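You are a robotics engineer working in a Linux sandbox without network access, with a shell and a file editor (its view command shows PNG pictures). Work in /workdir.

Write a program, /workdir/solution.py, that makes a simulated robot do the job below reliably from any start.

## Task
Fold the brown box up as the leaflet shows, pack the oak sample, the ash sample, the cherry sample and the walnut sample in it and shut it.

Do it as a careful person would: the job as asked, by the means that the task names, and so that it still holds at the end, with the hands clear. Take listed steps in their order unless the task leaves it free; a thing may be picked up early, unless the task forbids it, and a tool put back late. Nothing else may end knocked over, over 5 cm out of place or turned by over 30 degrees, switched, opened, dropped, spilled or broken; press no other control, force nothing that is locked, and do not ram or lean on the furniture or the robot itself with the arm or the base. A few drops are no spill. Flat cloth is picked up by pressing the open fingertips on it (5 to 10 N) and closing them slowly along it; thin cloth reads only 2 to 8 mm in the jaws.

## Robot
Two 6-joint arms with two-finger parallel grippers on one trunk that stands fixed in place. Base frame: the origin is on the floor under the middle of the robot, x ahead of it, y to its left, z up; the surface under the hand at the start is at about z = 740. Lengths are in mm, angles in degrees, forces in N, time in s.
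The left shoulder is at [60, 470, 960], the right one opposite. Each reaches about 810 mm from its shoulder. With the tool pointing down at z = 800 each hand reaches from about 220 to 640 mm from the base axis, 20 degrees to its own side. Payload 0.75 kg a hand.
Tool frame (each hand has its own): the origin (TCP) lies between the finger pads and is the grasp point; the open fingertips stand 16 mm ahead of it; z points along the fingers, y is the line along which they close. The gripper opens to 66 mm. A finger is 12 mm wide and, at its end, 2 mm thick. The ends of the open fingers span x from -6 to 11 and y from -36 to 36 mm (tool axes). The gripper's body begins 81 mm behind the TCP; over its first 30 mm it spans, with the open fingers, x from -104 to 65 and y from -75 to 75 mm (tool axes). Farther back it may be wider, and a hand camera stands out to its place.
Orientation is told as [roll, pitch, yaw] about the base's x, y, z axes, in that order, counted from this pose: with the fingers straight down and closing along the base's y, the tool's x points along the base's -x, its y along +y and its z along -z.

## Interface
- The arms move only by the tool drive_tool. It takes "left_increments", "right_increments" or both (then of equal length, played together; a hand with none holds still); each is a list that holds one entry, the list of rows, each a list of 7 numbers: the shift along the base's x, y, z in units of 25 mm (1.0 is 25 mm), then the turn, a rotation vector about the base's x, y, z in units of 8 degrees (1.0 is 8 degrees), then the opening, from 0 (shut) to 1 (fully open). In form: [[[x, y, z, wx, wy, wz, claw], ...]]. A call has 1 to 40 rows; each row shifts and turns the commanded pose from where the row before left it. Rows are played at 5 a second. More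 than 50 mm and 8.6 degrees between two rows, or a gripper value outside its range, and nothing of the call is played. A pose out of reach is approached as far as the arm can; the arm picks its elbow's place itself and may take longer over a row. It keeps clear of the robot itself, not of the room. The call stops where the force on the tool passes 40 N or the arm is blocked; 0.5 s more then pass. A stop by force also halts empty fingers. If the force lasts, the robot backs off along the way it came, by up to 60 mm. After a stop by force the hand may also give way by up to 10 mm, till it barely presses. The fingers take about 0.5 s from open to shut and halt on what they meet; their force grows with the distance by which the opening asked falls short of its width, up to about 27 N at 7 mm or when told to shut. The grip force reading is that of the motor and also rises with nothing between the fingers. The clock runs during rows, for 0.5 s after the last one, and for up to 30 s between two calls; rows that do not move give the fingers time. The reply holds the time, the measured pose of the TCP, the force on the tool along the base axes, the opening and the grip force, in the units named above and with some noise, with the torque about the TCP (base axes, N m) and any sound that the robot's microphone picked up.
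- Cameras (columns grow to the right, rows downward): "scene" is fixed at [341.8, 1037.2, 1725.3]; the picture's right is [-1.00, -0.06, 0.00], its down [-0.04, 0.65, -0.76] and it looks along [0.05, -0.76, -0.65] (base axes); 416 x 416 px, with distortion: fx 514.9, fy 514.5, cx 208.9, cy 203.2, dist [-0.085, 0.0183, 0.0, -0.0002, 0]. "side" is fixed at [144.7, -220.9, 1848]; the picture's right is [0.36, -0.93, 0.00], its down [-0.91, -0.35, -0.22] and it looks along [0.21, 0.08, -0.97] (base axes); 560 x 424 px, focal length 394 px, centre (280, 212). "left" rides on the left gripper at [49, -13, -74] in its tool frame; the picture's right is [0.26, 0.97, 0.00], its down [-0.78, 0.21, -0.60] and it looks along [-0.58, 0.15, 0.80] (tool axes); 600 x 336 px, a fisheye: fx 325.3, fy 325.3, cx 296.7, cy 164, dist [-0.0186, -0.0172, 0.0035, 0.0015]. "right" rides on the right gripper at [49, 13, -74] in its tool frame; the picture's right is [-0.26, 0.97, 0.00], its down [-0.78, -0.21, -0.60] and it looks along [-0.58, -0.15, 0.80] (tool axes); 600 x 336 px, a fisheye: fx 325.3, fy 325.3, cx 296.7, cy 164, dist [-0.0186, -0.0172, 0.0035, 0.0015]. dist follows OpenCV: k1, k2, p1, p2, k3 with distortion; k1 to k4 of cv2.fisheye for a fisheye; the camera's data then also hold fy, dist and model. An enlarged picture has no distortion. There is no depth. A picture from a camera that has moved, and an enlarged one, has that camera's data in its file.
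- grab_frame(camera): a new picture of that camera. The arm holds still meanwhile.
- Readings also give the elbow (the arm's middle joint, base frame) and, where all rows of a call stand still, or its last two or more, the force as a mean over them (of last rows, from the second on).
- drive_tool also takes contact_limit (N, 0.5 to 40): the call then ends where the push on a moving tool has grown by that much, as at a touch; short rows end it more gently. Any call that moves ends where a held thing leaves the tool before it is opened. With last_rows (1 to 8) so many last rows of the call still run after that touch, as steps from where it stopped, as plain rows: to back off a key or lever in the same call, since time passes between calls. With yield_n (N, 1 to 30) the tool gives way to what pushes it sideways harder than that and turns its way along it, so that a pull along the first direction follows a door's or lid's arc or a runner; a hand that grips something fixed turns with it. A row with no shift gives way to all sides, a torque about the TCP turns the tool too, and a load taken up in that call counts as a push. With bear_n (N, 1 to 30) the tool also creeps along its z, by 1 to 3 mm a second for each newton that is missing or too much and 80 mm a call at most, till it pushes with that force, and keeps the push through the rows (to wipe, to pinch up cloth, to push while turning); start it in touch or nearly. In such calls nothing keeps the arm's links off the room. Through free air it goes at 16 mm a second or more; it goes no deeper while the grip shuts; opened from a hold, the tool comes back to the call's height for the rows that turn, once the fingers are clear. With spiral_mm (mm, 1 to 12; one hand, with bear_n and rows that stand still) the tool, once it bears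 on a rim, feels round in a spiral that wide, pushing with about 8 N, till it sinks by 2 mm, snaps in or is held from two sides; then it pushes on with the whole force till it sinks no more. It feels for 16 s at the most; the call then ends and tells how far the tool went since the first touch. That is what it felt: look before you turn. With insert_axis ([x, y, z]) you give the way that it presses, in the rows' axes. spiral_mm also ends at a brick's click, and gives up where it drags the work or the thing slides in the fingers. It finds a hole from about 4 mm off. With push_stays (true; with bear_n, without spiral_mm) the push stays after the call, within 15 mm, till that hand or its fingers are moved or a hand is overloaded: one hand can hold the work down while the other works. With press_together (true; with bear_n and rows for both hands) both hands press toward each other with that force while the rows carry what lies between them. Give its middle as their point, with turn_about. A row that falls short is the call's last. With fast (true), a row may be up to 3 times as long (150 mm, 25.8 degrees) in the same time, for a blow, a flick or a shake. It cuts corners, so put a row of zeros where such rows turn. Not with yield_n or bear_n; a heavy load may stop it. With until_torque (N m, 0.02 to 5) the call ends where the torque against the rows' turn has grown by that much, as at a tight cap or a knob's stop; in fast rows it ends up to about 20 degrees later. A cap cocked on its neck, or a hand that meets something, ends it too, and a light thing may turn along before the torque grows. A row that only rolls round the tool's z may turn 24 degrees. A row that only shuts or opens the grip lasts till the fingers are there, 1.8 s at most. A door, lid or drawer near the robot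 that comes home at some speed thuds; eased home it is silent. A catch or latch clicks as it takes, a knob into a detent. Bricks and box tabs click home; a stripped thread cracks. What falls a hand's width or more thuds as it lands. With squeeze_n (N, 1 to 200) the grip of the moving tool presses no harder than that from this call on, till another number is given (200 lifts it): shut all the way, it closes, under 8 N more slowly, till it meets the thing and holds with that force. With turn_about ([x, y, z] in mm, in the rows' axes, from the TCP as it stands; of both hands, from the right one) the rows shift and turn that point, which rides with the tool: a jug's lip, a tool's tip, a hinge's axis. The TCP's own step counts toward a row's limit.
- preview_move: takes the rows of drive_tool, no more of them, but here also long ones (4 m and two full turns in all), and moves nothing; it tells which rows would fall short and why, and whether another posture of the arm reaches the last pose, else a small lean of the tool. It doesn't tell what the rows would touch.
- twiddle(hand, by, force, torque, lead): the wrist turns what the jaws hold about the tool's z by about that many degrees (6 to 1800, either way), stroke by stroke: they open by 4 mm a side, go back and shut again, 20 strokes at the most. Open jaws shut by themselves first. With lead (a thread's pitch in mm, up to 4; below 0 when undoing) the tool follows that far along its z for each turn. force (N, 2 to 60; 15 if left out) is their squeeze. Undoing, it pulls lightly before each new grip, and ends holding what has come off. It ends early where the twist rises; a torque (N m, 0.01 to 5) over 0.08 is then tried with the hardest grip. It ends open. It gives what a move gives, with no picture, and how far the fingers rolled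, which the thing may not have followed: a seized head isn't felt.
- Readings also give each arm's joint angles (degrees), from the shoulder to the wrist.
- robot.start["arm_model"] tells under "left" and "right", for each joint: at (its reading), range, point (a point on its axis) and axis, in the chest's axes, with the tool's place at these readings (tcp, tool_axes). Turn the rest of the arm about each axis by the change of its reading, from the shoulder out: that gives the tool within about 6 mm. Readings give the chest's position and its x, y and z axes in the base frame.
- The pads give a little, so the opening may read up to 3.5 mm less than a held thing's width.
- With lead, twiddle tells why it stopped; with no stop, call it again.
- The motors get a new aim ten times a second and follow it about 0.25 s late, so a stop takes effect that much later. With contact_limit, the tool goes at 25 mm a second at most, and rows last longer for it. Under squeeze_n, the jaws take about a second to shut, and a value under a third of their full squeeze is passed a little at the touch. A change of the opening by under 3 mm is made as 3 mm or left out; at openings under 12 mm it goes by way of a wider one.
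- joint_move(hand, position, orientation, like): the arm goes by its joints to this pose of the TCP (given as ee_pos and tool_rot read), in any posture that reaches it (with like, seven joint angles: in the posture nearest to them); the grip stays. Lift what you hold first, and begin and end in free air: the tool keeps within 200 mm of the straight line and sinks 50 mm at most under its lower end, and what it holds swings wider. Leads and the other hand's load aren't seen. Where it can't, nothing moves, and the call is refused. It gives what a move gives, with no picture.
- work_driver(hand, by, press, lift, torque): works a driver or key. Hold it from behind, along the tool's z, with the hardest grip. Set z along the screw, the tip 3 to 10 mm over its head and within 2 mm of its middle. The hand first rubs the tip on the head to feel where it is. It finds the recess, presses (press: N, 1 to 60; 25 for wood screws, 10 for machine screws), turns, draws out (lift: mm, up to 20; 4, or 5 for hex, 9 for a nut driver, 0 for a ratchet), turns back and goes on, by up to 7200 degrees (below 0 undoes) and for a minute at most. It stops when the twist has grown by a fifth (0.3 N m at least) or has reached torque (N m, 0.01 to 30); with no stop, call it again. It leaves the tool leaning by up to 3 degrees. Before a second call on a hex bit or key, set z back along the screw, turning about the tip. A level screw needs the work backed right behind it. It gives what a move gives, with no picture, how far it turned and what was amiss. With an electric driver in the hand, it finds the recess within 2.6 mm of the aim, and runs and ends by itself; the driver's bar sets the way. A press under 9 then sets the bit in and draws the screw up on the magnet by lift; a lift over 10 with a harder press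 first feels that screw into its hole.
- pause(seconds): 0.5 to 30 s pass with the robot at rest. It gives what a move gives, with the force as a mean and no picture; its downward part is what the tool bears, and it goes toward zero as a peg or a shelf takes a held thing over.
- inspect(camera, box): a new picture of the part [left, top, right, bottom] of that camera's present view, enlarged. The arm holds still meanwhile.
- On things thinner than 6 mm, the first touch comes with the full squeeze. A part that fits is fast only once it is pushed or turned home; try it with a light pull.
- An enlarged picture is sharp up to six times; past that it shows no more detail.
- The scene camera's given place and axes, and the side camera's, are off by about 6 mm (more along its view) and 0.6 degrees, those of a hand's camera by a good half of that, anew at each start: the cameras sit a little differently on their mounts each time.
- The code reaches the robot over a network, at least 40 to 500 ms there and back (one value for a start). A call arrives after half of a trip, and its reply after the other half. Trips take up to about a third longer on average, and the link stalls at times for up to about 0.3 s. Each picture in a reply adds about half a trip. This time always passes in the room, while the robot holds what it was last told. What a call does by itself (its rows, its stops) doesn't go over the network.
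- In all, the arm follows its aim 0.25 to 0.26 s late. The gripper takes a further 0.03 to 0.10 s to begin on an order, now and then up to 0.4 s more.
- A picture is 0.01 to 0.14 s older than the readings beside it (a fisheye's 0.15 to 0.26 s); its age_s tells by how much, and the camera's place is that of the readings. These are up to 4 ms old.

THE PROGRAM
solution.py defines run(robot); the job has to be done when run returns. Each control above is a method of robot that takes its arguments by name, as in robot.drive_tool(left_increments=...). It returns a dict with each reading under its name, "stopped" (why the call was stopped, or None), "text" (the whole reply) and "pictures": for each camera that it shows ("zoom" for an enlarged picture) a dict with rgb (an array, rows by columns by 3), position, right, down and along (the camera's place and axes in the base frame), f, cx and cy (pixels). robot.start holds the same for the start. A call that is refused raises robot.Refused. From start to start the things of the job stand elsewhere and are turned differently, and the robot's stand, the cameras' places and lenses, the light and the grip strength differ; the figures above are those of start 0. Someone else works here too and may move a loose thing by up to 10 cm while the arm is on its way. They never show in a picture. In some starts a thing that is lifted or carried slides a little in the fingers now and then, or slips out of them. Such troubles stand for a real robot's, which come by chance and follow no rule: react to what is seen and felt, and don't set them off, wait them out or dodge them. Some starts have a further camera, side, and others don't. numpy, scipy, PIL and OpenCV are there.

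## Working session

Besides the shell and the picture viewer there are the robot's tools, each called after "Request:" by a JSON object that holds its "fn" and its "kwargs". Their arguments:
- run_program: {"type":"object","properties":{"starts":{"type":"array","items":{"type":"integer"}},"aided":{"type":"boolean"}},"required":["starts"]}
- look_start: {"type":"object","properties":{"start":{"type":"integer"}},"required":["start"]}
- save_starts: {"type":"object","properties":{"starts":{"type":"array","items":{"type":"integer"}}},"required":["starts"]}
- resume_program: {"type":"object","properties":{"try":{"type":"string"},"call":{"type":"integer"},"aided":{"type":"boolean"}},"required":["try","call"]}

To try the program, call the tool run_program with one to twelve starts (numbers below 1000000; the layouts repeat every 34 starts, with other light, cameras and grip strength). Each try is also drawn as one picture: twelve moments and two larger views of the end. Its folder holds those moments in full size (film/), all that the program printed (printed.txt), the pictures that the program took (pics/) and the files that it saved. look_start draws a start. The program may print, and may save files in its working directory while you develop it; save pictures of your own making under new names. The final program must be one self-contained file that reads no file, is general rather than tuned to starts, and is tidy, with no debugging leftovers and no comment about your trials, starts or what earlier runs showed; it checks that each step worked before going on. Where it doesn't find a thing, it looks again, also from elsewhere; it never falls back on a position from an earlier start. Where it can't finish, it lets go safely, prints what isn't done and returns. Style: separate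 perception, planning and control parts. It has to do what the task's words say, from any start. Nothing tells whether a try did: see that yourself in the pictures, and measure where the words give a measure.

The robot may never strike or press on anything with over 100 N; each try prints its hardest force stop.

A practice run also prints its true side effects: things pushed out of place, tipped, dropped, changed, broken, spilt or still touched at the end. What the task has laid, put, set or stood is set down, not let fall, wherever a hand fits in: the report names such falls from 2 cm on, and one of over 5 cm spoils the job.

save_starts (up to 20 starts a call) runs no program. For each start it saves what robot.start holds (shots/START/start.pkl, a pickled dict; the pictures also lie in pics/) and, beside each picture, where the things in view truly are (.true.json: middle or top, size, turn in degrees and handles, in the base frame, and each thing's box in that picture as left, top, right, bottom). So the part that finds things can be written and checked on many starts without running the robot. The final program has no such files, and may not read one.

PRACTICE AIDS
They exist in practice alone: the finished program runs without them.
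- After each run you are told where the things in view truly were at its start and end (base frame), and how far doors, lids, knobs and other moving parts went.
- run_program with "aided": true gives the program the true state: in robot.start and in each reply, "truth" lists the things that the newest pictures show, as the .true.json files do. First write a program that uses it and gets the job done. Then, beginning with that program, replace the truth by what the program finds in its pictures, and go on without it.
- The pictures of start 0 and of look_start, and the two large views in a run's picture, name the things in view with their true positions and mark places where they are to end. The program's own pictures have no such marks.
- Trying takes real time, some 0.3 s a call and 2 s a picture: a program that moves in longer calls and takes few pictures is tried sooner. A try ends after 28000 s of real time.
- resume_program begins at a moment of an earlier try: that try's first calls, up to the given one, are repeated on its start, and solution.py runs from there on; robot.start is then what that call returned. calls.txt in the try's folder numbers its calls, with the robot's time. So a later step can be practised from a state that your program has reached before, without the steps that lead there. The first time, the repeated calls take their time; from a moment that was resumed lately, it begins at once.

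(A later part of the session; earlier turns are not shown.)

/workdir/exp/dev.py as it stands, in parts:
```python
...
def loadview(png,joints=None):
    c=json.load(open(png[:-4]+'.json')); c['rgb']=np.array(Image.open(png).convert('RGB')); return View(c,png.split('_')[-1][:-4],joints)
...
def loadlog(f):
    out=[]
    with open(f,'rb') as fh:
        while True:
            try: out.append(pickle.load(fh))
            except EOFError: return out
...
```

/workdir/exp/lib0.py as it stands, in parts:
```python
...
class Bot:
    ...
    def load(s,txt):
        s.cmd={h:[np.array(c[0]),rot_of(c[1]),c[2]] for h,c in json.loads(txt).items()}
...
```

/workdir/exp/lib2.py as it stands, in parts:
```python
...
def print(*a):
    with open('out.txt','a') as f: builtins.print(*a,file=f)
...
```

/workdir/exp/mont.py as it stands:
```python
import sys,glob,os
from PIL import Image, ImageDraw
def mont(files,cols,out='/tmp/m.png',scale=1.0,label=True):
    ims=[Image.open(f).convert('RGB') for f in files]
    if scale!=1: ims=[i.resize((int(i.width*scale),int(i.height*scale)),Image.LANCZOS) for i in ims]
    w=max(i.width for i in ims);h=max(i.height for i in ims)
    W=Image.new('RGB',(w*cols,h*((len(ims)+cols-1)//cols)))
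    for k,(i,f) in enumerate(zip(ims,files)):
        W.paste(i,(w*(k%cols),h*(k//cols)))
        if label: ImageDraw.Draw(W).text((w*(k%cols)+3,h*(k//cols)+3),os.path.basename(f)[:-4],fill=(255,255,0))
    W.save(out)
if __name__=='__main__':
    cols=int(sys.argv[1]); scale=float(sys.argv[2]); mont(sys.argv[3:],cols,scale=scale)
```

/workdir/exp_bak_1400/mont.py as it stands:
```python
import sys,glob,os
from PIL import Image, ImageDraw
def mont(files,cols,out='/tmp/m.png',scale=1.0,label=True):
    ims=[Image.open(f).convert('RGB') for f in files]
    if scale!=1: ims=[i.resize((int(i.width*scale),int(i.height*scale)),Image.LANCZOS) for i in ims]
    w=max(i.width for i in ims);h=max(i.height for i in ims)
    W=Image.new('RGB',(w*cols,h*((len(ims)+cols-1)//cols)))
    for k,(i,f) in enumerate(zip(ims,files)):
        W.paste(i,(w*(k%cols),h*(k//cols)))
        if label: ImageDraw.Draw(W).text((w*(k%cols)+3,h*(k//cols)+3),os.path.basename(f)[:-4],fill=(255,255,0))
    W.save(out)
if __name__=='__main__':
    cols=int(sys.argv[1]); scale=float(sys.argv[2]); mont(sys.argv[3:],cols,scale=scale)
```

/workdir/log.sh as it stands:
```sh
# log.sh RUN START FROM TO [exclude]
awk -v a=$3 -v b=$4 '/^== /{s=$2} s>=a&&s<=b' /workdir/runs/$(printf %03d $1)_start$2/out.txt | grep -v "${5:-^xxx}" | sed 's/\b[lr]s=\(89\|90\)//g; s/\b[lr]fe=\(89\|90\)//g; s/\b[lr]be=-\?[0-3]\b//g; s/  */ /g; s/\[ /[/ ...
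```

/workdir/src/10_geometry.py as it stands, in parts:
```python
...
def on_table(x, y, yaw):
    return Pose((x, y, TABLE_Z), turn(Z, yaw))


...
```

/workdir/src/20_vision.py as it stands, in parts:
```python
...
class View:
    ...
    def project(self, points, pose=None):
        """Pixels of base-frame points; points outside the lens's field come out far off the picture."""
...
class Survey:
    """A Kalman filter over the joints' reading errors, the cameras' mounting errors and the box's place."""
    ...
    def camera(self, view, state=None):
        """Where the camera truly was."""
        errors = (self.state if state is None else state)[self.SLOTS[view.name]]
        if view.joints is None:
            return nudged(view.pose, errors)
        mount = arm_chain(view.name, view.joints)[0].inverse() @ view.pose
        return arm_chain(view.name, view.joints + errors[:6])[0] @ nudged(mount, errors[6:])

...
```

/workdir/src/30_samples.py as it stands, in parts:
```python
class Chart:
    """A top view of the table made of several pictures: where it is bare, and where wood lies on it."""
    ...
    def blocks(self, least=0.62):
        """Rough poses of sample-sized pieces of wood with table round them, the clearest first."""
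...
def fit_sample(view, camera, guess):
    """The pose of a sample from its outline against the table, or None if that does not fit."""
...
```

```bash
cd /workdir && ls runs | tail -15 && cat runs/055_start4/out.txt | sed 's/  */ /g; s/\[ /[/g' | cut -c1-190; cat exp/dev.py exp/dry2.py dry.sh
```

```text
050_start9
051_start9
052_start9
053_start1
053_start17
053_start2
053_start27
053_start3
053_start32
053_start4
053_start5
053_start6
053_start7
054_start4
055_start4
== 3 raising the sides real 0 oak[455, 396, 750]-10/0 ash[278, -448, 750]-92/0 che[515, 481, 750]-179/0 wal[534, -368, 750]-165/0
119 hold<raise_sides L[1 71 26] e[1 -1 1] F[-3 4 3] w50 B(-8,-2,-0) 
120 hold<raise_sides L[2 72 7] e[2 -0 1] F[-2 3 3] w50 B(-8,-2,-0) 
122 settle<hold L[1 71 6] e[1 -1 0] F[-1 0 4] w50 B(-8,-2,-0) 
123 hold<raise_sides L[2 71 6] e[2 -1 3] F[-2 6 31] w50 B(-8,-2,-0) 
129 nip<fold_up R[83 -53 46] e[-0 2 3] F[-7 -6 2] w60 B(-8,-2,-0) 
 see right True [112. 140. 0.2 1.5] [405.1 -63.2 3.6] [0.9 -1.8 0.3] B(-9,-0,-1)
131 nip<fold_up R[84 -54 5] e[0 1 -2] F[-6 -3 3] w60 B(-9,-0,-1) 
132 settle<nip R[84 -55 4] e[0 -0 -3] F[10 8 -3] w60 B(-9,-0,-1) 
133 settle<nip R[83 -56 8] e[-0 -1 1] F[-2 -0 -2] w60 B(-9,-0,-1) 
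135 nip<fold_up R[76 -55 3] e[1 -0 0] F[10 0 -1] w61 B(-9,-0,-1) 
137 nip<fold_up R[76 -56 4] e[-0 -1 1] F[-6 -10 27] w60 B(-9,-1,-1) 
142 nip<fold_up R[79 -56 3] e[2 -1 0] F[12 2 28] w55 B(-9,-1,-1) 
146 nip<fold_up R[79 -56 3] e[3 -1 0] F[18 5 16] w54 rs=7 B(-9,-1,-1) 
148 nip<fold_up R[79 -56 3] e[2 -1 -0] F[16 5 17] w53 rs=33 B(-10,-1,-1) 
151 nip<fold_up R[77 -56 9] e[1 -1 4] F[-6 -5 1] w66 rs=9 B(-10,-1,-1) 
153 sweep<fold_up R[134 -55 3] e[-1 0 3] F[15 5 2] w66 rs=10 B(-10,-1,-1) 
156 sweep<fold_up R[63 -53 37] e[-0 2 4] F[8 2 -1] w66 rs=120 B(-11,-1,-2) 
164 sweep<fold_up R[50 -54 20] e[-5 1 -5] F[12 1 8] w66 rs=152 rfe=-50 rbe=-50 B(-11,-1,-2) 
166 sweep<fold_up R[98 -57 37] e[-1 -2 -1] F[-6 -5 2] w66 rs=88 rfe=-23 rbe=-23 B(-12,-2,-2) 
168 lift<sweep R[99 -56 92] e[0 -1 -2] F[3 4 -3] w66 rs=88 rfe=-23 rbe=-23 B(-12,-2,-2) 
172 nip<fold_up R[-84 -57 39] e[-0 -2 -4] F[1 1 1] w59 rbe=-23 rs=88 B(-12,-2,-2) 
 see right True [68. 106. 0.1 1.8] [402.2 -64. 2.1] [-2.9 -0.8 -1.5] B(-9,-2,-0)
174 nip<fold_up R[-84 -58 5] e[-0 -3 -2] F[-1 -2 2] w59 rbe=-23 rs=88 B(-9,-2,-0) 
175 settle<nip R[-84 -54 7] e[-0 1 -0] F[-0 -2 -1] w59 rbe=-23 rs=88 B(-9,-2,-0) 
177 nip<fold_up R[-77 -55 2] e[-1 -0 -1] F[-11 -4 9] w60 rbe=-23 rs=88 B(-8,-2,-0) 
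178 nip<fold_up R[-76 -56 3] e[0 -1 -0] F[-4 1 28] w60 rbe=-23 rs=88 B(-8,-2,-0) 
184 nip<fold_up R[-76 -57 2] e[0 -2 -1] F[-7 0 25] w59 rbe=-23 rs=88 B(-8,-2,-0) 
187 nip<fold_up R[-75 -56 3] e[1 -1 -0] F[-10 -5 27] w58 ls=8 rbe=-23 rs=88 B(-8,-2,-0) 
190 nip<fold_up R[-75 -57 2] e[2 -2 -1] F[-7 -3 26] w56 ls=36 rbe=-23 rs=88 B(-8,-2,-0) 
193 nip<fold_up R[-77 -52 7] e[-1 3 2] F[3 4 -3] w66 ls=14 rbe=-23 rs=88 B(-8,-2,-0) 
194 sweep<fold_up R[-134 -53 2] e[1 2 2] F[-12 -4 8] w66 ls=14 rbe=-23 rs=88 B(-8,-2,1) 
197 sweep<fold_up R[-59 -55 36] e[5 -0 3] F[-6 -4 4] w66 ls=125 rbe=-23 rs=88 rfe=-23 B(-5,-2,2) 
205 sweep<fold_up R[-54 -56 22] e[1 -1 -3] F[-9 -0 10] w66 ls=146 lfe=-26 lbe=-26 rbe=-23 rs=88 rfe=-23 B(-5,-3,2) 
207 sweep<fold_up R[-103 -52 37] e[-4 3 -1] F[3 2 -3] w66 ls=85 lfe=-10 lbe=-10 rbe=-23 rs=88 B(-5,-3,2) 
209 lift<sweep R[-105 -52 93] e[-6 3 -1] F[1 1 -3] w66 ls=85 lbe=-10 rbe=-23 lfe=-10 rs=88 B(-5,-3,2) 
== 4 folding the front ears real 76 oak[455, 396, 750]-10/0 ash[278, -448, 750]-92/0 che[515, 481, 750]-179/0 wal[534, -368, 750]-165/0
217 fold_ear<fold_front_ears R[115 -122 67] e[-5 2 -0] F[-3 -0 2] w45 rfe=-23 lbe=-10 rbe=-23 rs=88 ls=85 B(-5,-3,2) 
 see right True [101. 280. 0.2 2.1] [404.6 -63.2 3.7] [2.4 0.8 1.6] B(-8,-3,0)
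229 fold_ear<fold_front_ears R[63 -49 22] e[3 2 2] F[-4 -3 1] w45 rfe=150 rs=82 lbe=-10 rbe=-23 ls=85 B(-8,-3,0) 
233 fold_ear<fold_front_ears R[58 -119 73] e[3 0 1] F[3 2 -2] w45 rfe=87 lbe=-10 rbe=-23 ls=85 rs=82 lfe=-10 B(-8,-3,0) 
237 fold_ear<fold_front_ears R[-121 -122 65] e[-1 2 -2] F[-1 -1 2] w45 lfe=-10 lbe=-10 rbe=-23 ls=85 rs=82 B(-8,-3,0) 
 see right True [123. 192. 0.2 1. ] [406.1 -64. 3.9] [1.5 -0.8 0.2] B(-9,-2,0)
249 fold_ear<fold_front_ears R[-57 -53 24] e[-1 2 3] F[-2 -3 0] w45 lfe=139 ls=78 lbe=-10 rbe=-23 rfe=87 rs=82 B(-9,-2,0) 
253 fold_ear<fold_front_ears R[-54 -121 74] e[1 -1 2] F[1 -1 -3] w45 lfe=80 lbe=-10 rbe=-23 rfe=87 rs=82 ls=78 B(-9,-2,0) 
261 fold_front_ears R[-104 -22 68] e[3 -2 2] F[-0 1 1] w66 ls=78 lfe=80 lbe=-10 rbe=-23 rs=82 rfe=87 B(-9,-2,0) 
264 fold_front_ears R[-87 -21 42] e[-1 -1 1] F[-6 -3 3] w66 ls=92 lfe=80 lbe=-10 rbe=-23 rs=82 rfe=87 B(-9,-2,0) 
266 fold_front_ears R[-105 -18 72] e[-2 2 -0] F[1 -0 -3] w66 ls=85 lfe=80 lbe=-10 rbe=-23 rs=82 rfe=87 B(-9,-2,0) 
269 fold_front_ears R[109 -21 66] e[3 -1 1] F[-2 -2 2] w66 rs=82 rfe=87 lbe=-10 rbe=-23 ls=85 lfe=80 B(-9,-2,0) 
272 fold_front_ears R[86 -16 37] e[-0 4 -3] F[10 5 -5] w66 rs=92 rfe=87 lbe=-10 rbe=-23 ls=85 lfe=80 B(-9,-2,0) 
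274 fold_front_ears R[101 -18 71] e[-3 2 -1] F[1 1 -3] w66 rs=88 rfe=87 lbe=-10 rbe=-23 ls=85 lfe=80 B(-10,-2,0) 
== 5 rolling the front wall real 137 oak[455, 396, 750]-10/0 ash[278, -448, 750]-92/0 che[515, 481, 750]-179/0 wal[534, -368, 750]-165/0
280 nip<_roll R[-4 -143 41] e[-4 1 -2] F[-1 -0 2] w60 lbe=-10 lfe=80 rbe=-23 rfe=87 rs=88 ls=85 B(-10,-2,0) 
 see right True [45. 74. 0.1 0.6] [405.7 -64.7 3.6] [-0.4 -0.6 -0.3] B(-10,-2,0)
282 nip<_roll R[1 -144 7] e[1 -0 0] F[0 0 2] w60 lbe=-10 rfe=87 lfe=80 rbe=-23 rs=88 ls=85 B(-10,-2,0) 
284 nip<_roll R[-0 -136 4] e[-0 -1 1] F[-5 -13 12] w60 lfe=80 rfe=87 lbe=-10 rbe=-23 rs=88 ls=85 B(-10,-2,0) 
286 nip<_roll R[-0 -136 4] e[-0 0 1] F[1 -8 28] w59 lfe=80 rfe=87 lbe=-10 rbe=-23 rs=88 ls=85 B(-10,-2,0) 
292 nip<_roll R[-1 -138 3] e[-1 -2 0] F[-0 -10 31] w55 lfe=80 rfe=87 lbe=-10 rbe=-23 rs=88 ls=85 B(-10,-2,0) 
295 nip<_roll R[-1 -139 3] e[-1 -3 -0] F[-5 -14 31] w54 iw=3 wt=4 lfe=80 rfe=87 lbe=-10 rbe=-23 rs=88 ls=85 B(-10,-2,0) 
298 nip<_roll R[-0 -139 3] e[-0 -3 -0] F[-6 -14 29] w53 iw=22 wt=15 lfe=80 rfe=87 lbe=-10 rbe=-23 rs=88 ls=85 B(-10,-2,0) 
301 nip<_roll R[1 -136 6] e[1 1 1] F[4 3 -4] w66 iw=5 rfe=87 lfe=80 lbe=-10 rbe=-23 rs=88 ls=85 B(-10,-2,0) 
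306 _roll R[2 -201 2] e[2 -10 2] F[-11 -15 17] w66 iw=5 lbe=-10 rbe=-23 rfe=87 lfe=80 rs=88 ls=85 B(-10,-2,0) 
309 _roll R[1 -157 69] e[1 1 1] F[1 -2 -5] w66 iw=15 wt=9 fw=35 lbe=-10 rbe=-23 rfe=87 lfe=80 rs=88 ls=85 B(-10,-2,-1) 
312 _roll R[1 -207 26] e[1 1 1] F[4 2 -3] w66 iw=8 wt=1 fw=14 lbe=-10 rbe=-23 rs=88 ls=85 rfe=87 lfe=80 B(-10,-2,-1) 
313 lift<_roll R[2 -207 72] e[2 2 1] F[-1 1 -3] w66 iw=8 wt=1 lbe=-10 rbe=-23 rs=88 ls=85 fw=14 rfe=87 lfe=80 B(-10,-2,-1) 
316 _roll R[0 -206 23] e[0 2 0] F[1 -1 1] w20 iw=8 wt=1 lbe=-10 rbe=-23 fw=14 rs=88 ls=85 lfe=80 rfe=87 B(-10,-2,-1) 
317 settle<_roll R[-0 -208 23] e[-0 0 -0] F[-1 1 1] w20 iw=8 wt=1 lbe=-10 rbe=-23 fw=14 rs=88 ls=85 lfe=80 rfe=87 B(-10,-2,-1) 
321 _roll R[-0 -147 72] e[-0 1 2] F[-5 -6 4] w30 iw=25 wt=26 fw=33 lbe=-10 rbe=-23 lfe=80 rfe=87 rs=88 ls=85 B(-10,-2,-1) 
324 _roll R[-0 -117 71] e[-0 -2 0] F[-3 -5 2] w50 iw=27 wt=54 fw=36 rfe=87 lfe=80 lbe=-10 rbe=-23 rs=88 ls=85 B(-10,-2,-1) 
326 _roll R[0 -131 55] e[0 2 2] F[2 -1 5] w50 iw=26 wt=68 fw=16 rfe=87 lfe=80 lbe=-10 rbe=-23 rs=88 ls=85 B(-10,-2,-1) 
328 _roll R[-9 -112 50] e[-9 12 -4] F[-1 -3 1] w50 iw=24 wt=90 fw=24 lfe=80 rfe=87 lbe=-10 rbe=-23 rs=88 ls=85 B(-10,-2,-1) 
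329 _roll R[-10 -105 47] e[-10 13 -6] F[-1 -6 4] w50 iw=23 wt=100 fw=27 lfe=88 rfe=87 lbe=-10 rbe=-23 rs=88 ls=87 B(-10,-2,-1) 
330 _roll R[-10 -103 45] e[-10 17 1] F[1 -7 16] w49 iw=19 wt=106 fw=27 lfe=92 rfe=90 lbe=-10 rbe=-23 rs=90 ls=89 B(-10,-2,-1) 
332 _roll R[-9 -102 45] e[-9 19 10] F[-4 -13 28] w48 iw=15 wt=110 fw=26 lfe=92 rfe=92 lbe=-10 rbe=-23 rs=90 ls=89 B(-10,-1,-1) 
337 _roll R[-9 -102 44] e[-9 20 10] F[-3 -14 24] w48 iw=15 wt=111 fw=26 lfe=101 rfe=101 lbe=-10 rbe=-23 rs=90 ls=89 B(-10,-1,0) 
340 _roll R[2 -148 46] e[2 1 2] F[4 3 -2] w50 iw=12 wt=68 fw=13 lbe=-10 rbe=-23 rfe=87 lfe=80 rs=88 ls=85 B(-10,-1,0) 
342 lift<_roll R[0 -149 120] e[0 -0 0] F[-0 -0 -3] w50 iw=12 lbe=-10 rbe=-23 rs=88 ls=85 wt=64 fw=13 lfe=80 rfe=87 B(-10,-1,0) 
== 6 locking its tabs real 203 oak[455, 396, 750]-10/0 ash[278, -448, 750]-92/0 che[515, 481, 750]-179/0 wal[534, -368, 750]-165/0
348 _lock R[1 -147 11] e[1 0 -0] F[-3 -2 2] w64 iw=12 wt=64 fw=13 rfe=87 lfe=80 lbe=-10 rbe=-23 rs=88 ls=85 B(-10,-1,0) 
350 _lock R[2 -133 26] e[2 -8 -1] F[-5 -10 -0] w65 iw=12 wt=64 fw=32 rfe=87 lfe=80 lbe=-10 rbe=-23 rs=88 ls=85 B(-9,-1,0) 
352 _lock R[3 -115 43] e[3 -3 6] F[-5 -9 5] w64 iw=12 wt=64 fw=60 rfe=87 lfe=84 lbe=-10 rbe=-23 rs=88 ls=82 B(-9,-1,0) 
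353 _lock R[2 -105 48] e[2 2 8] F[-3 -6 3] w64 iw=12 wt=64 fw=73 rfe=88 lfe=86 lbe=-10 rbe=-23 rs=88 ls=82 B(-9,-1,0) 
354 _lock R[2 -98 50] e[2 3 9] F[-1 -5 4] w64 iw=12 wt=63 fw=81 rfe=89 lfe=89 lbe=-10 rbe=-23 rs=88 ls=82 B(-9,-1,0) 
355 _lock R[3 -95 51] e[3 2 9] F[-4 -5 3] w64 iw=12 wt=62 fw=85 rfe=89 lfe=94 lbe=-10 rbe=-23 rs=88 ls=82 B(-9,-1,0) 
356 _lock R[3 -90 51] e[3 3 8] F[-6 -9 8] w64 iw=12 wt=60 fw=90 rfe=90 lfe=101 lbe=-10 rbe=-23 rs=88 ls=82 B(-9,-1,0) 
357 _lock R[3 -96 40] e[3 -3 0] F[1 -1 2] w60 iw=12 wt=60 fw=82 rfe=89 lfe=88 lbe=-10 rbe=-23 rs=88 ls=82 B(-9,-1,0) 
360 _lock R[2 -96 41] e[2 -2 1] F[2 -0 -2] w54 iw=14 wt=67 fw=82 rfe=89 lfe=90 lbe=-10 rbe=-23 rs=88 ls=83 B(-9,-1,0) 
363 _lock R[-0 -97 36] e[-0 -4 -3] F[-4 -4 4] w48 iw=18 wt=88 fw=82 rfe=90 lfe=90 lbe=-10 rbe=-23 rs=89 ls=89 B(-9,-1,0) 
365 _lock R[-0 -96 38] e[-0 -3 -2] F[-3 -3 7] w45 iw=30 wt=86 fw=83 rfe=89 lfe=89 lbe=-10 rbe=-23 rs=90 ls=90 B(-9,-1,0) 
366 _lock R[0 -95 33] e[0 -2 -1] F[-2 -3 7] w42 iw=43 wt=81 fw=84 rfe=89 lfe=89 lbe=-10 rbe=-23 rs=90 ls=90 B(-9,-1,0) 
368 _lock R[-1 -92 23] e[-1 1 -3] F[1 2 4] w37 iw=39 wt=96 fw=88 lfe=90 rfe=90 lbe=-10 rbe=-23 rs=90 ls=90 B(-9,-1,0) 
STOP stopped in row 3 (right hand): the held thing left the tool; the commanded pose is now the measured one []
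372 _lock R[-0 -91 15] e[-0 2 -3] F[4 5 -2] w28 iw=55 fw=89 wt=97 lfe=90 rfe=90 lbe=-10 rbe=-23 rs=90 ls=90 B(-9,-1,0) 
373 _lock R[-0 -88 14] e[-0 5 1] F[5 6 0] w21 iw=65 fw=89 wt=95 lfe=90 rfe=90 lbe=-10 rbe=-23 rs=90 ls=90 B(-9,0,0) 
375 _lock R[-1 -81 17] e[-1 7 1] F[6 7 -1] w17 fw=89 iw=84 wt=82 lfe=90 rfe=90 lbe=-10 rbe=-23 rs=90 ls=90 B(-9,-1,0) 
380 _lock R[-1 -87 13] e[-1 1 -1] F[-0 -1 25] w9 iw=107 fw=90 wt=73 rfe=90 lfe=90 lbe=-10 rbe=-23 rs=90 ls=88 B(-9,-1,0) 
382 _lock R[0 -85 13] e[0 -1 -1] F[-4 -4 2] w19 iw=98 fw=90 wt=81 rfe=90 lfe=90 lbe=-10 rbe=-23 rs=90 ls=89 B(-9,-1,0) heard: click, click 
383 grip<_lock R[1 -85 14] e[1 -1 -0] F[-4 -3 2] w35 iw=98 fw=90 wt=81 rfe=90 lfe=90 lbe=-10 rbe=-23 rs=90 ls=89 B(-9,-1,0) 
385 lift<_lock R[-2 -85 71] e[-2 -1 -3] F[0 -0 -3] w35 wt=81 iw=98 fw=90 lfe=90 rfe=90 lbe=-10 rbe=-23 rs=90 ls=89 B(-9,-1,0) 
END real 243 clock 385 wt=81 iw=98 fw=90 lfe=90 rfe=90 lbe=-10 rbe=-23 rs=90 ls=89 oak[455, 396, 750]-10/0 ash[278, -448, 750]-92/0 che[515, 481, 750]-179/0 wal[534, -368, 750]-165/0
import sys,glob,json,pickle,os
for _f in sorted(glob.glob('/workdir/src/*.py')): exec(compile(open(_f).read(),_f,'exec'))
from PIL import Image
np.set_printoptions(precision=1, suppress=True, linewidth=200)
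def loadview(png,joints=None):
    c=json.load(open(png[:-4]+'.json')); c['rgb']=np.array(Image.open(png).convert('RGB')); return View(c,png.split('_')[-1][:-4],joints)
def truth(s):
    th={}
    for f in glob.glob(f'/workdir/shots/{s}/pics/*.true.json'):
        for t in json.load(open(f))['things']: th.setdefault(t['name'],t)
    return th
def truebox(th):
    if isinstance(th,list): th={t['name']:t for t in th}
    b=th['brown box']; A=[[0,0]];Bp=[b['centre'][:2]]
    ref={'lid':(0,228.2),'lid flap':(0,335.1),'inner wall':(0,-173),'front wall':(0,-116.7),'back wall':(0,116.7),'right side':(111.7,0),'left side':(-111.7,0),'right front ear':(111.6,-117.4),'left front ear':(-111.6,-117.4),'right back ear':(111.6,116.2),'left back ear':(-111.6,116.2),'right lid wing':(101.5,231.5),'left lid wing':(-101.5,231.5)}
    for n,p in ref.items():
        t=th.get('brown box '+n)
        if t and t['centre'][2]<743: A.append(p);Bp.append(t['centre'][:2])
    if len(A)<4: return on_table(*b['centre'][:2],b['yaw'])
    A=np.array(A,float);Bp=np.array(Bp); a=A-A.mean(0);c=Bp-Bp.mean(0)
    y=np.degrees(np.arctan2((a[:,0]*c[:,1]-a[:,1]*c[:,0]).sum(),(a*c).sum()))
    return on_table(*(Bp.mean(0)-turn(Z,y)[:2,:2]@A.mean(0)),y)
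def loadlog(f):
    out=[]
    with open(f,'rb') as fh:
        while True:
            try: out.append(pickle.load(fh))
            except EOFError: return out
def rundir(n): return glob.glob(f'/workdir/runs/{int(n):03d}_*')[0]
"""kinematic dry run of the whole job: dry2.py layouts steps"""
import sys,signal
exec(open('/workdir/exp/dev.py').read())
from scipy.spatial import cKDTree
signal.alarm(550)
src=open('/workdir/exp/dry.py').read(); exec(src[src.index('def _box'):src.index('M={}')])
M={}
def _m(k,v): M[k]=min(M.get(k,1e9),float(v))
LIM=dict(pitch=18,range=5,elbow=16,body=8,hull=15,leaf=-10,gap=35); LIM['-step']=-14
def _tag():
    f=sys._getframe(2); names=[]
    while f:
        n=f.f_code.co_name
        if n not in ('move','travel','play','<listcomp>','shift','look_at') and 'self' in f.f_locals: names.append(n)
        f=f.f_back
    return '<'.join(names[:2])
def _play(self,ways,rest=1,**o):
    count=max(len(a) for a in ways.values())+rest; tag=_tag()
    for i in range(count):
        for arm,aims in ways.items():
            before=arm.order.copy(); arm.rows([aims[min(i,len(aims)-1)]]); arm.joints=arm.goal
            arm.width=44.5 if tag=='grip<take' and arm.opening==0 else max(arm.opening,55*(o.get('squeeze_n')==10 or 'nip' in tag))
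            h=arm.hand[0]
            for q in (arm.goal,arm.order):
                _m(h+'pitch',q[4]); _m(h+'range',np.minimum(q-JOINT_RANGE[:,0],JOINT_RANGE[:,1]-q).min()); _m(h+'elbow',q[2]-11.3)
                P=arm_chain(arm.hand,q)[0]@BODY; low=P[P[:,2]<890]
                if len(low): _m(h+'body',low[:,0].min()-177)
                if q is arm.goal:
                    _m(h+'hull',P[:,2].min()-TABLE_Z); P=P[np.abs(P[:,1])<300]
                    if len(P): _m(h+'leaf',590-(P[:,0]-0.45*(P[:,2]-740)).max())
            _m(h+'-step',-np.abs(arm.order-before).max())
        if (i%3==0 or i==count-1) and np.linalg.norm(np.subtract(*[a.tool.p for a in self.arms.values()]))<400:
            A,B=(np.vstack(cloud(a.hand,a.goal,a.width)) for a in self.arms.values())
            _m('gap',cKDTree(A).query(B,distance_upper_bound=150)[0].min())
    CLOCK[0]+=count*.2+.9
    bad={k:round(v) for k,v in M.items() if v<LIM[k if k=='gap' else k[1:]]}
    if bad: print('   ',tag,bad)
    M.clear()
Rig.play=_play; Rig.settle=lambda *a,**k:None; Arm.anchor=lambda s:None
class Fake:
    Refused=KeyError
    def pause(s,**k): return s.start
def rng(a): return [i for p in a.split(',') for i in range(int(p.split('-')[0]),int(p.split('-')[-1])+1)]
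_absorb=Survey.absorb
def _see_sample(self,name):
    guess=self.samples[name]; arm=self.arm_at(guess.p)
    aim=gripping_aim(arm.hand,guess) or sliding_aims(arm.hand,[guess.p+SAMPLE[2]*Z],0,0)[0]
    self.rig.travel({arm:viewing(guess.p+10*Z,aim.tool.R,230)}); return arm
Scout.see_sample=_see_sample
for s in rng(sys.argv[1]):
    r=Fake(); r.start=pickle.load(open(f'/workdir/shots/{s}/start.pkl','rb')); CLOCK=[0]
    rig=Rig(r); J={h:a.joints for h,a in rig.arms.items()}; V={n:View(p,n,J.get(n)) for n,p in r.start['pictures'].items()}
    Rig.look=lambda self,c: V[c]
    n=[0]
    def _a(self,v,*a):
        n[0]+=1; return _absorb(self,v) if n[0]<=4 else True
    Survey.absorb=_a
    steps=plan(rig); scout=steps[0][1].__self__; print('layout',s)
    try:
        for i in rng(sys.argv[2]):
            before=dict(scout.samples); steps[i][1]()
            if i==0: scout.fixed&=(np.abs(Chart.GROUND[...,1])>640)|(Chart.GROUND[...,0]<230)|((Chart.GROUND[...,0]>600)&(np.abs(Chart.GROUND[...,1])<260))
            if i==1: print('   moved',[(n,before[n].p[:2].round(),p.p[:2].round()) for n,p in scout.samples.items() if p is not before[n]])
    except Trouble as e: print('   TROUBLE',i,e)
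    print('   time',round(CLOCK[0]))
(timeout 550 python3 -u exp/dry2.py 0-16 $1 > /tmp/d1.txt 2>&1 &) ; timeout 550 python3 -u exp/dry2.py 17-33 $1 > /tmp/d2.txt 2>&1; for i in $(seq 100); do pgrep -f dry2.py >/dev/null || break; sleep 1; done; cat /tmp/d1.txt /tmp/d2.txt | sed 's/array//g; s/[()]//g; s/\., */ /g; s/\.\]/]/g' | grep -v "^   time" | uniq | tr -d '\n' | sed 's/layout/\n/g; s/  */ /g'
```

```bash
cd /workdir && ./log.sh 53 2 12 12 | cut -c1-260 | tail -12; grep -a "STOP" runs/053_start2/out.txt | tail -2; python3 - <<'E'
exec(open('exp/dev.py').read())
L=loadlog('runs/053_start2/log.pkl')
for a,r,s in L[-3:]:
    print(r['text'][:600]); print(a['left']['order'],a['left']['joints'],a['left']['goal'])
E
./log.sh 53 27 0 1 | cut -c1-200 | tail -20
```

```text
894 grip<take L[120 410 11] e[2 -0 3] F[1 0 3] w45 lf=45 wt=38 rlw=101 iw=68 fw=51 rfe=86 lfe=79 llw=94 bw=37 B(-1,-6,-1) oak[424, -40, 753]88/0 ash[423, -124, 753]89/0 c
896 take<pack L[118 412 38] e[1 1 -0] F[-0 -0 -4] w45 lf=45 wt=38 rlw=101 iw=68 fw=51 rfe=86 lfe=79 llw=94 bw=37 B(-1,-6,-1) oak[424, -40, 753]88/0 ash[423, -124, 753]89/
901 stow<pack L[-32 215 203] e[-1 -1 2] F[5 -5 1] w45 lf=45 llw=94 rlw=101 wt=38 bw=37 lbe=90 iw=68 rbe=88 fw=51 B(-1,-6,-1) oak[424, -40, 753]88/0 ash[423, -124, 753]89/
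907 stow<pack L[-23 44 52] e[8 -2 13] F[-1 2 8] w45 lbe=94 bw=37 ls=92 rbe=88 rs=77 iw=68 llw=94 rfe=86 B(-5,-5,0) oak[418, -39, 753]89/0 ash[419, -123, 753]90/0 che[371,
908 settle<set_down L[-25 47 41] e[6 1 2] F[2 0 8] w45 lbe=88 bw=37 rbe=88 ls=92 rs=77 iw=68 llw=94 fw=50 B(-8,-4,0) oak[416, -38, 753]89/0 ash[417, -122, 753]90/0 che[36
910 settle<set_down L[-35 46 37] e[-4 -0 -2] F[-1 3 4] w45 lbe=88 bw=36 ls=92 rbe=88 rs=77 iw=68 fw=50 rfe=86 B(-16,-1,2) oak[406, -34, 753]91/0 ash[409, -117, 753]92/0 c
911 settle<set_down L[-38 47 31] e[-7 1 -8] F[3 -6 -2] w45 lbe=87 bw=36 ls=80 rbe=88 rs=77 lfe=79 iw=68 fw=50 llw=94 B(-16,-1,2) oak[406, -34, 753]91/0 ash[409, -117, 753
913 set_down<stow L[-34 41 15] e[-3 -5 4] F[-3 4 18] w45 lbe=86 bw=36 ls=80 rbe=88 rs=77 lfe=79 iw=68 fw=50 rfe=86 B(-16,-1,2) oak[410, -35, 753]91/0 ash[409, -117, 753]9
STOP None ["left hand out of reach, approached as far as the arm can: row 1 (row 1: the arm can't take that pose from this posture; short by 0.0 mm and 4.0 degrees)"]
915 grip<set_down L[-34 41 15] e[0 0 0] F[3 -4 -1] w56 lbe=86 bw=36 ls=80 rbe=88 rs=77 lfe=79 iw=68 fw=50 rfe=86 B(-16,-1,2) left hand out of reach, approached as far as 
FAILED 12 packing the cherry sample Trouble('a pose was out of reach') 
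END real 850 clock 915 lbe=86 bw=36 ls=80 rbe=88 rs=77 lfe=79 iw=68 fw=50 rfe=86 oak[417, -36, 753]92/0 ash[409, -117, 753]92/0 che[359, -41, 753]88/0 wal[650, -445, 750]
STOP stopped in row 2 (right hand): the held thing left the tool; the commanded pose is now the measured one []
STOP None ["left hand out of reach, approached as far as the arm can: row 1 (row 1: the arm can't take that pose from this posture; short by 0.0 mm and 4.0 degrees)"]
clock: 910.8
left_ee_pos: [353.6, -42.6, 787.6]
left_tool_rot: [0.7, -9.8, -93.9]
left_contact_force: [3.3, -5.9, -1.6]
left_moment: [0.06, -0.02, 0.05]
left_gripper_width: 44.9
left_gripper_force: 33.0
left_joint angles: [58.5, 54.6, 0.0, 55.0, 5.7, 62.2, -37.7]
left_elbow: [206.0, 231.9, 1084.9]
right_ee_pos: [395.7, -418.6, 888.8]
right_tool_rot: [3.4, 0.2, 0.9]
right_contact_force: [-0.3, 0.4, 0.0]
right_moment: [-0.06, -0.01, -0.01]
right_gripper_width: 65.8
right_gripper_force: 0.1
right_joint angles: [6.7, 5.5, 0.0, 117.8, 4.0, 56.7, 3.6]
right_elbow: [148.0, -460.1, 1252.8]
left joints
[ 57.8  51.4  54.9   5.6  62.1 -37.7] [ 58.5  54.4  55.3   5.8  62.  -37.7] [ 58.   53.9  54.8   5.6  62.1 -37.5]
clock: 913.0
left_ee_pos: [356.7, -47.6, 771.5]
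left_tool_rot: [1.4, -11.1, -93.8]
left_contact_force: [-2.5, 4.1, 18.4]
left_moment: [-0.17, -0.24, 0.08]
left_gripper_width: 44.9
left_gripper_force: 32.8
left_joint angles: [58.4, 56.4, 0.0, 54.9, 6.1, 59.0, -38.0]
left_elbow: [207.9, 229.0, 1076.9]
right_ee_pos: [395.7, -418.7, 888.8]
right_tool_rot: [3.4, 0.2, 0.9]
right_contact_force: [1.8, 0.8, -0.3]
right_moment: [-0.01, -0.01, -0.01]
right_gripper_width: 65.8
right_gripper_force: 0.1
right_joint angles: [6.7, 5.5, 0.0, 117.8, 4.0, 56.7, 3.6]
right_elbow: [148.0, -460.1, 1252.8]
left join
[ 57.8  56.2  55.9   5.8  59.2 -38.1] [ 58.4  56.2  55.1   6.1  58.9 -38. ] [ 58.   56.5  55.2   5.8  59.1 -37.8]
clock: 915.2
left_ee_pos: [356.9, -47.8, 771.3]
left_tool_rot: [1.5, -11.1, -93.9]
left_contact_force: [2.6, -4.3, -0.6]
left_mean force: [2.07, -2.99, 0.33]
left_moment: [0.03, 0.05, 0.02]
left_gripper_width: 55.8
left_gripper_force: 0.1
left_joint angles: [58.4, 56.4, 0.0, 55.0, 6.0, 58.9, -38.0]
left_elbow: [207.9, 229.0, 1076.9]
left hand out of reach, approached as far as the arm can: row 1 (row 1: the arm can't take that pose from this posture; short by 0.0 mm and 4.0 degrees)
right_ee_pos: [395.5, -418.7, 888.8]
right_tool_rot: [3.4, 0.2, 0.9]
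right_contact_force: [1.2, 0.9, -0.9]
right
[ 57.8  56.2  55.9   5.8  59.2 -38.1] [ 58.4  56.3  55.1   6.1  58.9 -38. ] [ 58.   56.5  55.2   5.8  59.1 -37.8]
57 settle<set_down L[157 463 37] e[-1 -5 -1] F[3 -1 -1] w45 B(7,-2,1) oak[510, 336, 779]164/0 ash[328, -609, 750]-107/0 che[625, 69, 750]-129/0 wal[361, -402, 750]-53/0
58 settle<set_down L[158 471 37] e[0 2 -1] F[3 -1 -2] w45 B(7,-2,1) oak[511, 343, 779]165/0 ash[328, -609, 750]-107/0 che[625, 69, 750]-129/0 wal[361, -402, 750]-53/0
60 settle<set_down L[159 469 39] e[1 0 1] F[4 -2 -4] w45 B(7,-2,1) oak[511, 341, 781]164/0 ash[328, -609, 750]-107/0 che[625, 69, 750]-129/0 wal[361, -402, 750]-53/0
62 set_down<park L[157 468 8] e[-1 -0 -0] F[0 -1 7] w45 B(7,-2,1) oak[510, 341, 750]164/0 ash[328, -609, 750]-107/0 che[625, 69, 750]-129/0 wal[361, -402, 750]-53/0
64 grip<set_down L[153 469 2] e[-5 1 -6] F[0 0 2] w56 B(7,-2,1) oak[510, 341, 750]164/0 ash[328, -609, 750]-107/0 che[625, 69, 750]-129/0 wal[361, -402, 750]-53/0
66 lift<set_down L[158 468 63] e[-0 -0 0] F[-0 0 -3] w56 B(7,-2,1) oak[510, 341, 750]164/0 ash[328, -609, 750]-107/0 che[625, 69, 750]-129/0 wal[361, -402, 750]-53/0
70 see_sample<reach_for L[169 260 55] e[-2 -6 4] F[-0 1 1] w65 B(7,-2,1) 
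76 overview<search L[85 494 193] e[2 5 -2] F[2 -1 -1] w65 R[66 -236 195] e[-0 0 0] F[-5 -1 -1] w66 B(7,-2,1) 
80 overview<search L[-4 605 219] e[1 -1 0] F[5 -1 1] w65 R[-27 -350 219] e[-0 -0 1] F[4 0 1] w66 B(7,-2,1) 
89 see_sample<reach_for L[167 261 51] e[-1 -1 0] F[0 -0 1] w65 B(7,-2,1) 
94 overview<search L[85 490 197] e[2 1 2] F[4 -1 -0] w65 R[66 -236 193] e[0 0 -2] F[-4 -1 -1] w66 B(7,-2,1) 
99 overview<search L[-6 606 216] e[-2 -1 -2] F[3 -0 1] w65 R[-26 -350 220] e[0 0 2] F[4 0 1] w66 B(7,-2,1) 
108 see_sample<reach_for L[166 260 50] e[-1 -2 -1] F[0 1 1] w65 B(7,-2,1) 
113 overview<search L[84 491 196] e[1 3 1] F[2 -1 -2] w65 R[67 -236 193] e[1 0 -2] F[-3 -1 -2] w66 B(7,-2,1) 
118 overview<search L[-4 606 218] e[0 0 -1] F[5 0 0] w65 R[-28 -351 220] e[-1 -2 2] F[5 1 0] w66 B(7,-2,1) 
126 see_sample<reach_for L[165 260 51] e[-2 -3 1] F[-1 1 1] w65 B(7,-2,1) 
132 overview<search L[87 492 195] e[4 3 0] F[3 -1 -1] w65 R[67 -236 193] e[1 0 -2] F[-3 -2 -1] w66 B(7,-2,1) 
136 overview<search L[-6 606 217] e[-2 0 -1] F[6 0 0] w65 R[-27 -349 219] e[-1 1 1] F[4 0 -1] w66 B(7,-2,1) 
FAILED 1 making room Trouble('the cherry sample is not to be seen') 
END real 166 clock 136 oak[510, 341, 750]164/0 ash[328, -609, 750]-107/0 che[625, 69, 750]-129/0 wal[361, -402, 750]-53/0
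```

```bash
cd /workdir && python3 - <<'E'
exec(open('exp/dev.py').read())
L=loadlog('runs/053_start27/looks.pkl')
print([(i,l['tag'],l['name']) for i,l in enumerate(L)][12:22])
import os
print(sorted(f for f in os.listdir('runs/053_start27/pics') if f.endswith('png'))[:40])
E
```

```text
[(12, 'overview<explore', 'scene'), (13, 'overview<explore', 'side'), (14, 'see_sample<reach_for', 'left'), (15, 'see_sample<reach_for', 'left'), (16, 'overview<search', 'left'), (17, 'overview<search', 'right'), (18, 'overview<search', 'left'), (19, 'overview<search', 'right'), (20, 'overview<search', 'scene'), (21, 'overview<search', 'side')]
['000_left.png', '000_right.png', '000_scene.png', '000_side.png', '002_left.png', '003_right.png', '006_left.png', '007_right.png', '011_left.png', '012_right.png', '015_left.png', '016_right.png', '018_left.png', '020_right.png', '022_left.png', '023_right.png', '024_scene.png', '025_side.png', '029_left.png', '050_left.png', '053_left.png', '054_right.png', '056_left.png', '057_right.png', '059_scene.png', '060_side.png', '063_left.png', '066_left.png', '067_right.png', '069_left.png', '070_right.png', '072_scene.png', '073_side.png', '076_left.png', '078_left.png', '080_right.png', '082_left.png', '083_right.png', '084_scene.png', '085_side.png']
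```

```bash
cd /workdir && python3 exp/mont.py 2 1 runs/053_start27/pics/050_left.png runs/053_start27/pics/025_side.png
```

```text
(no output)
```

View /tmp/m.png

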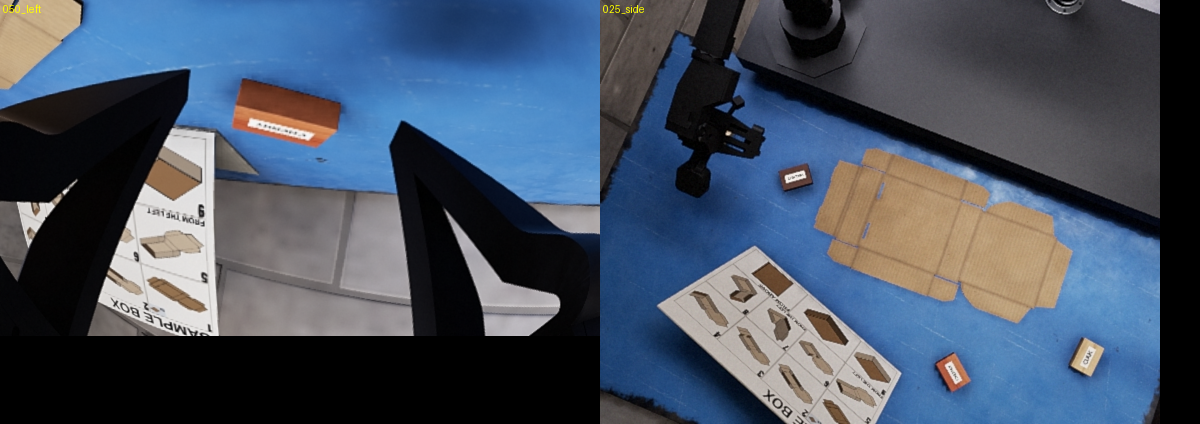

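```bash
cd /workdir && cat >> exp/dev.py <<'E'
def looks(run,start):
    """(record, view, survey) for each look of a dev run"""
    d=f'/workdir/runs/{int(run):03d}_start{start}'; out=[]
    P=[(f,np.array(json.load(open(f))['position'])) for f in sorted(glob.glob(d+'/pics/*.json')) if '.true' not in f and '/000_' not in f]
    i=0
    for l in loadlog(d+'/looks.pkl'):
        while i<len(P) and not (P[i][0].endswith(l['name']+'.json') and np.linalg.norm(P[i][1]-l['position'])<0.3): i+=1
        if i==len(P): break
        s=Survey(); s.state,s.spread,s.angles=l['state'],l['spread'],l['angles']; l['png']=P[i][0][:-5]+'.png'
        out.append((l,loadview(l['png'],l['joints']),s)); i+=1
    return out
E
python3 - <<'E'
exec(open('exp/dev.py').read())
L=looks(53,27)
l,v,s=L[15]
c=Chart([v],s); cam=s.camera(v); print(cam.p)
for least in (0.5,0.4,0.3,0.2): print(least,[(b.p[:2],round(b.yaw)) for b in c.blocks(least)])
p=fit_sample(v,cam,on_table(625,69,-129)); print(p and (p.p,p.yaw))
print(v.project(np.array([625,69,750.]),cam))
E
```

```text
[438.9 180.2 831. ]
0.5 []
0.4 []
0.3 [(array([592.,  88.]), 50)]
0.2 [(array([592.,  88.]), 50)]
(array([615. ,  70.9, 740. ]), -131.06092472889455)
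[286.1 122.5]
```

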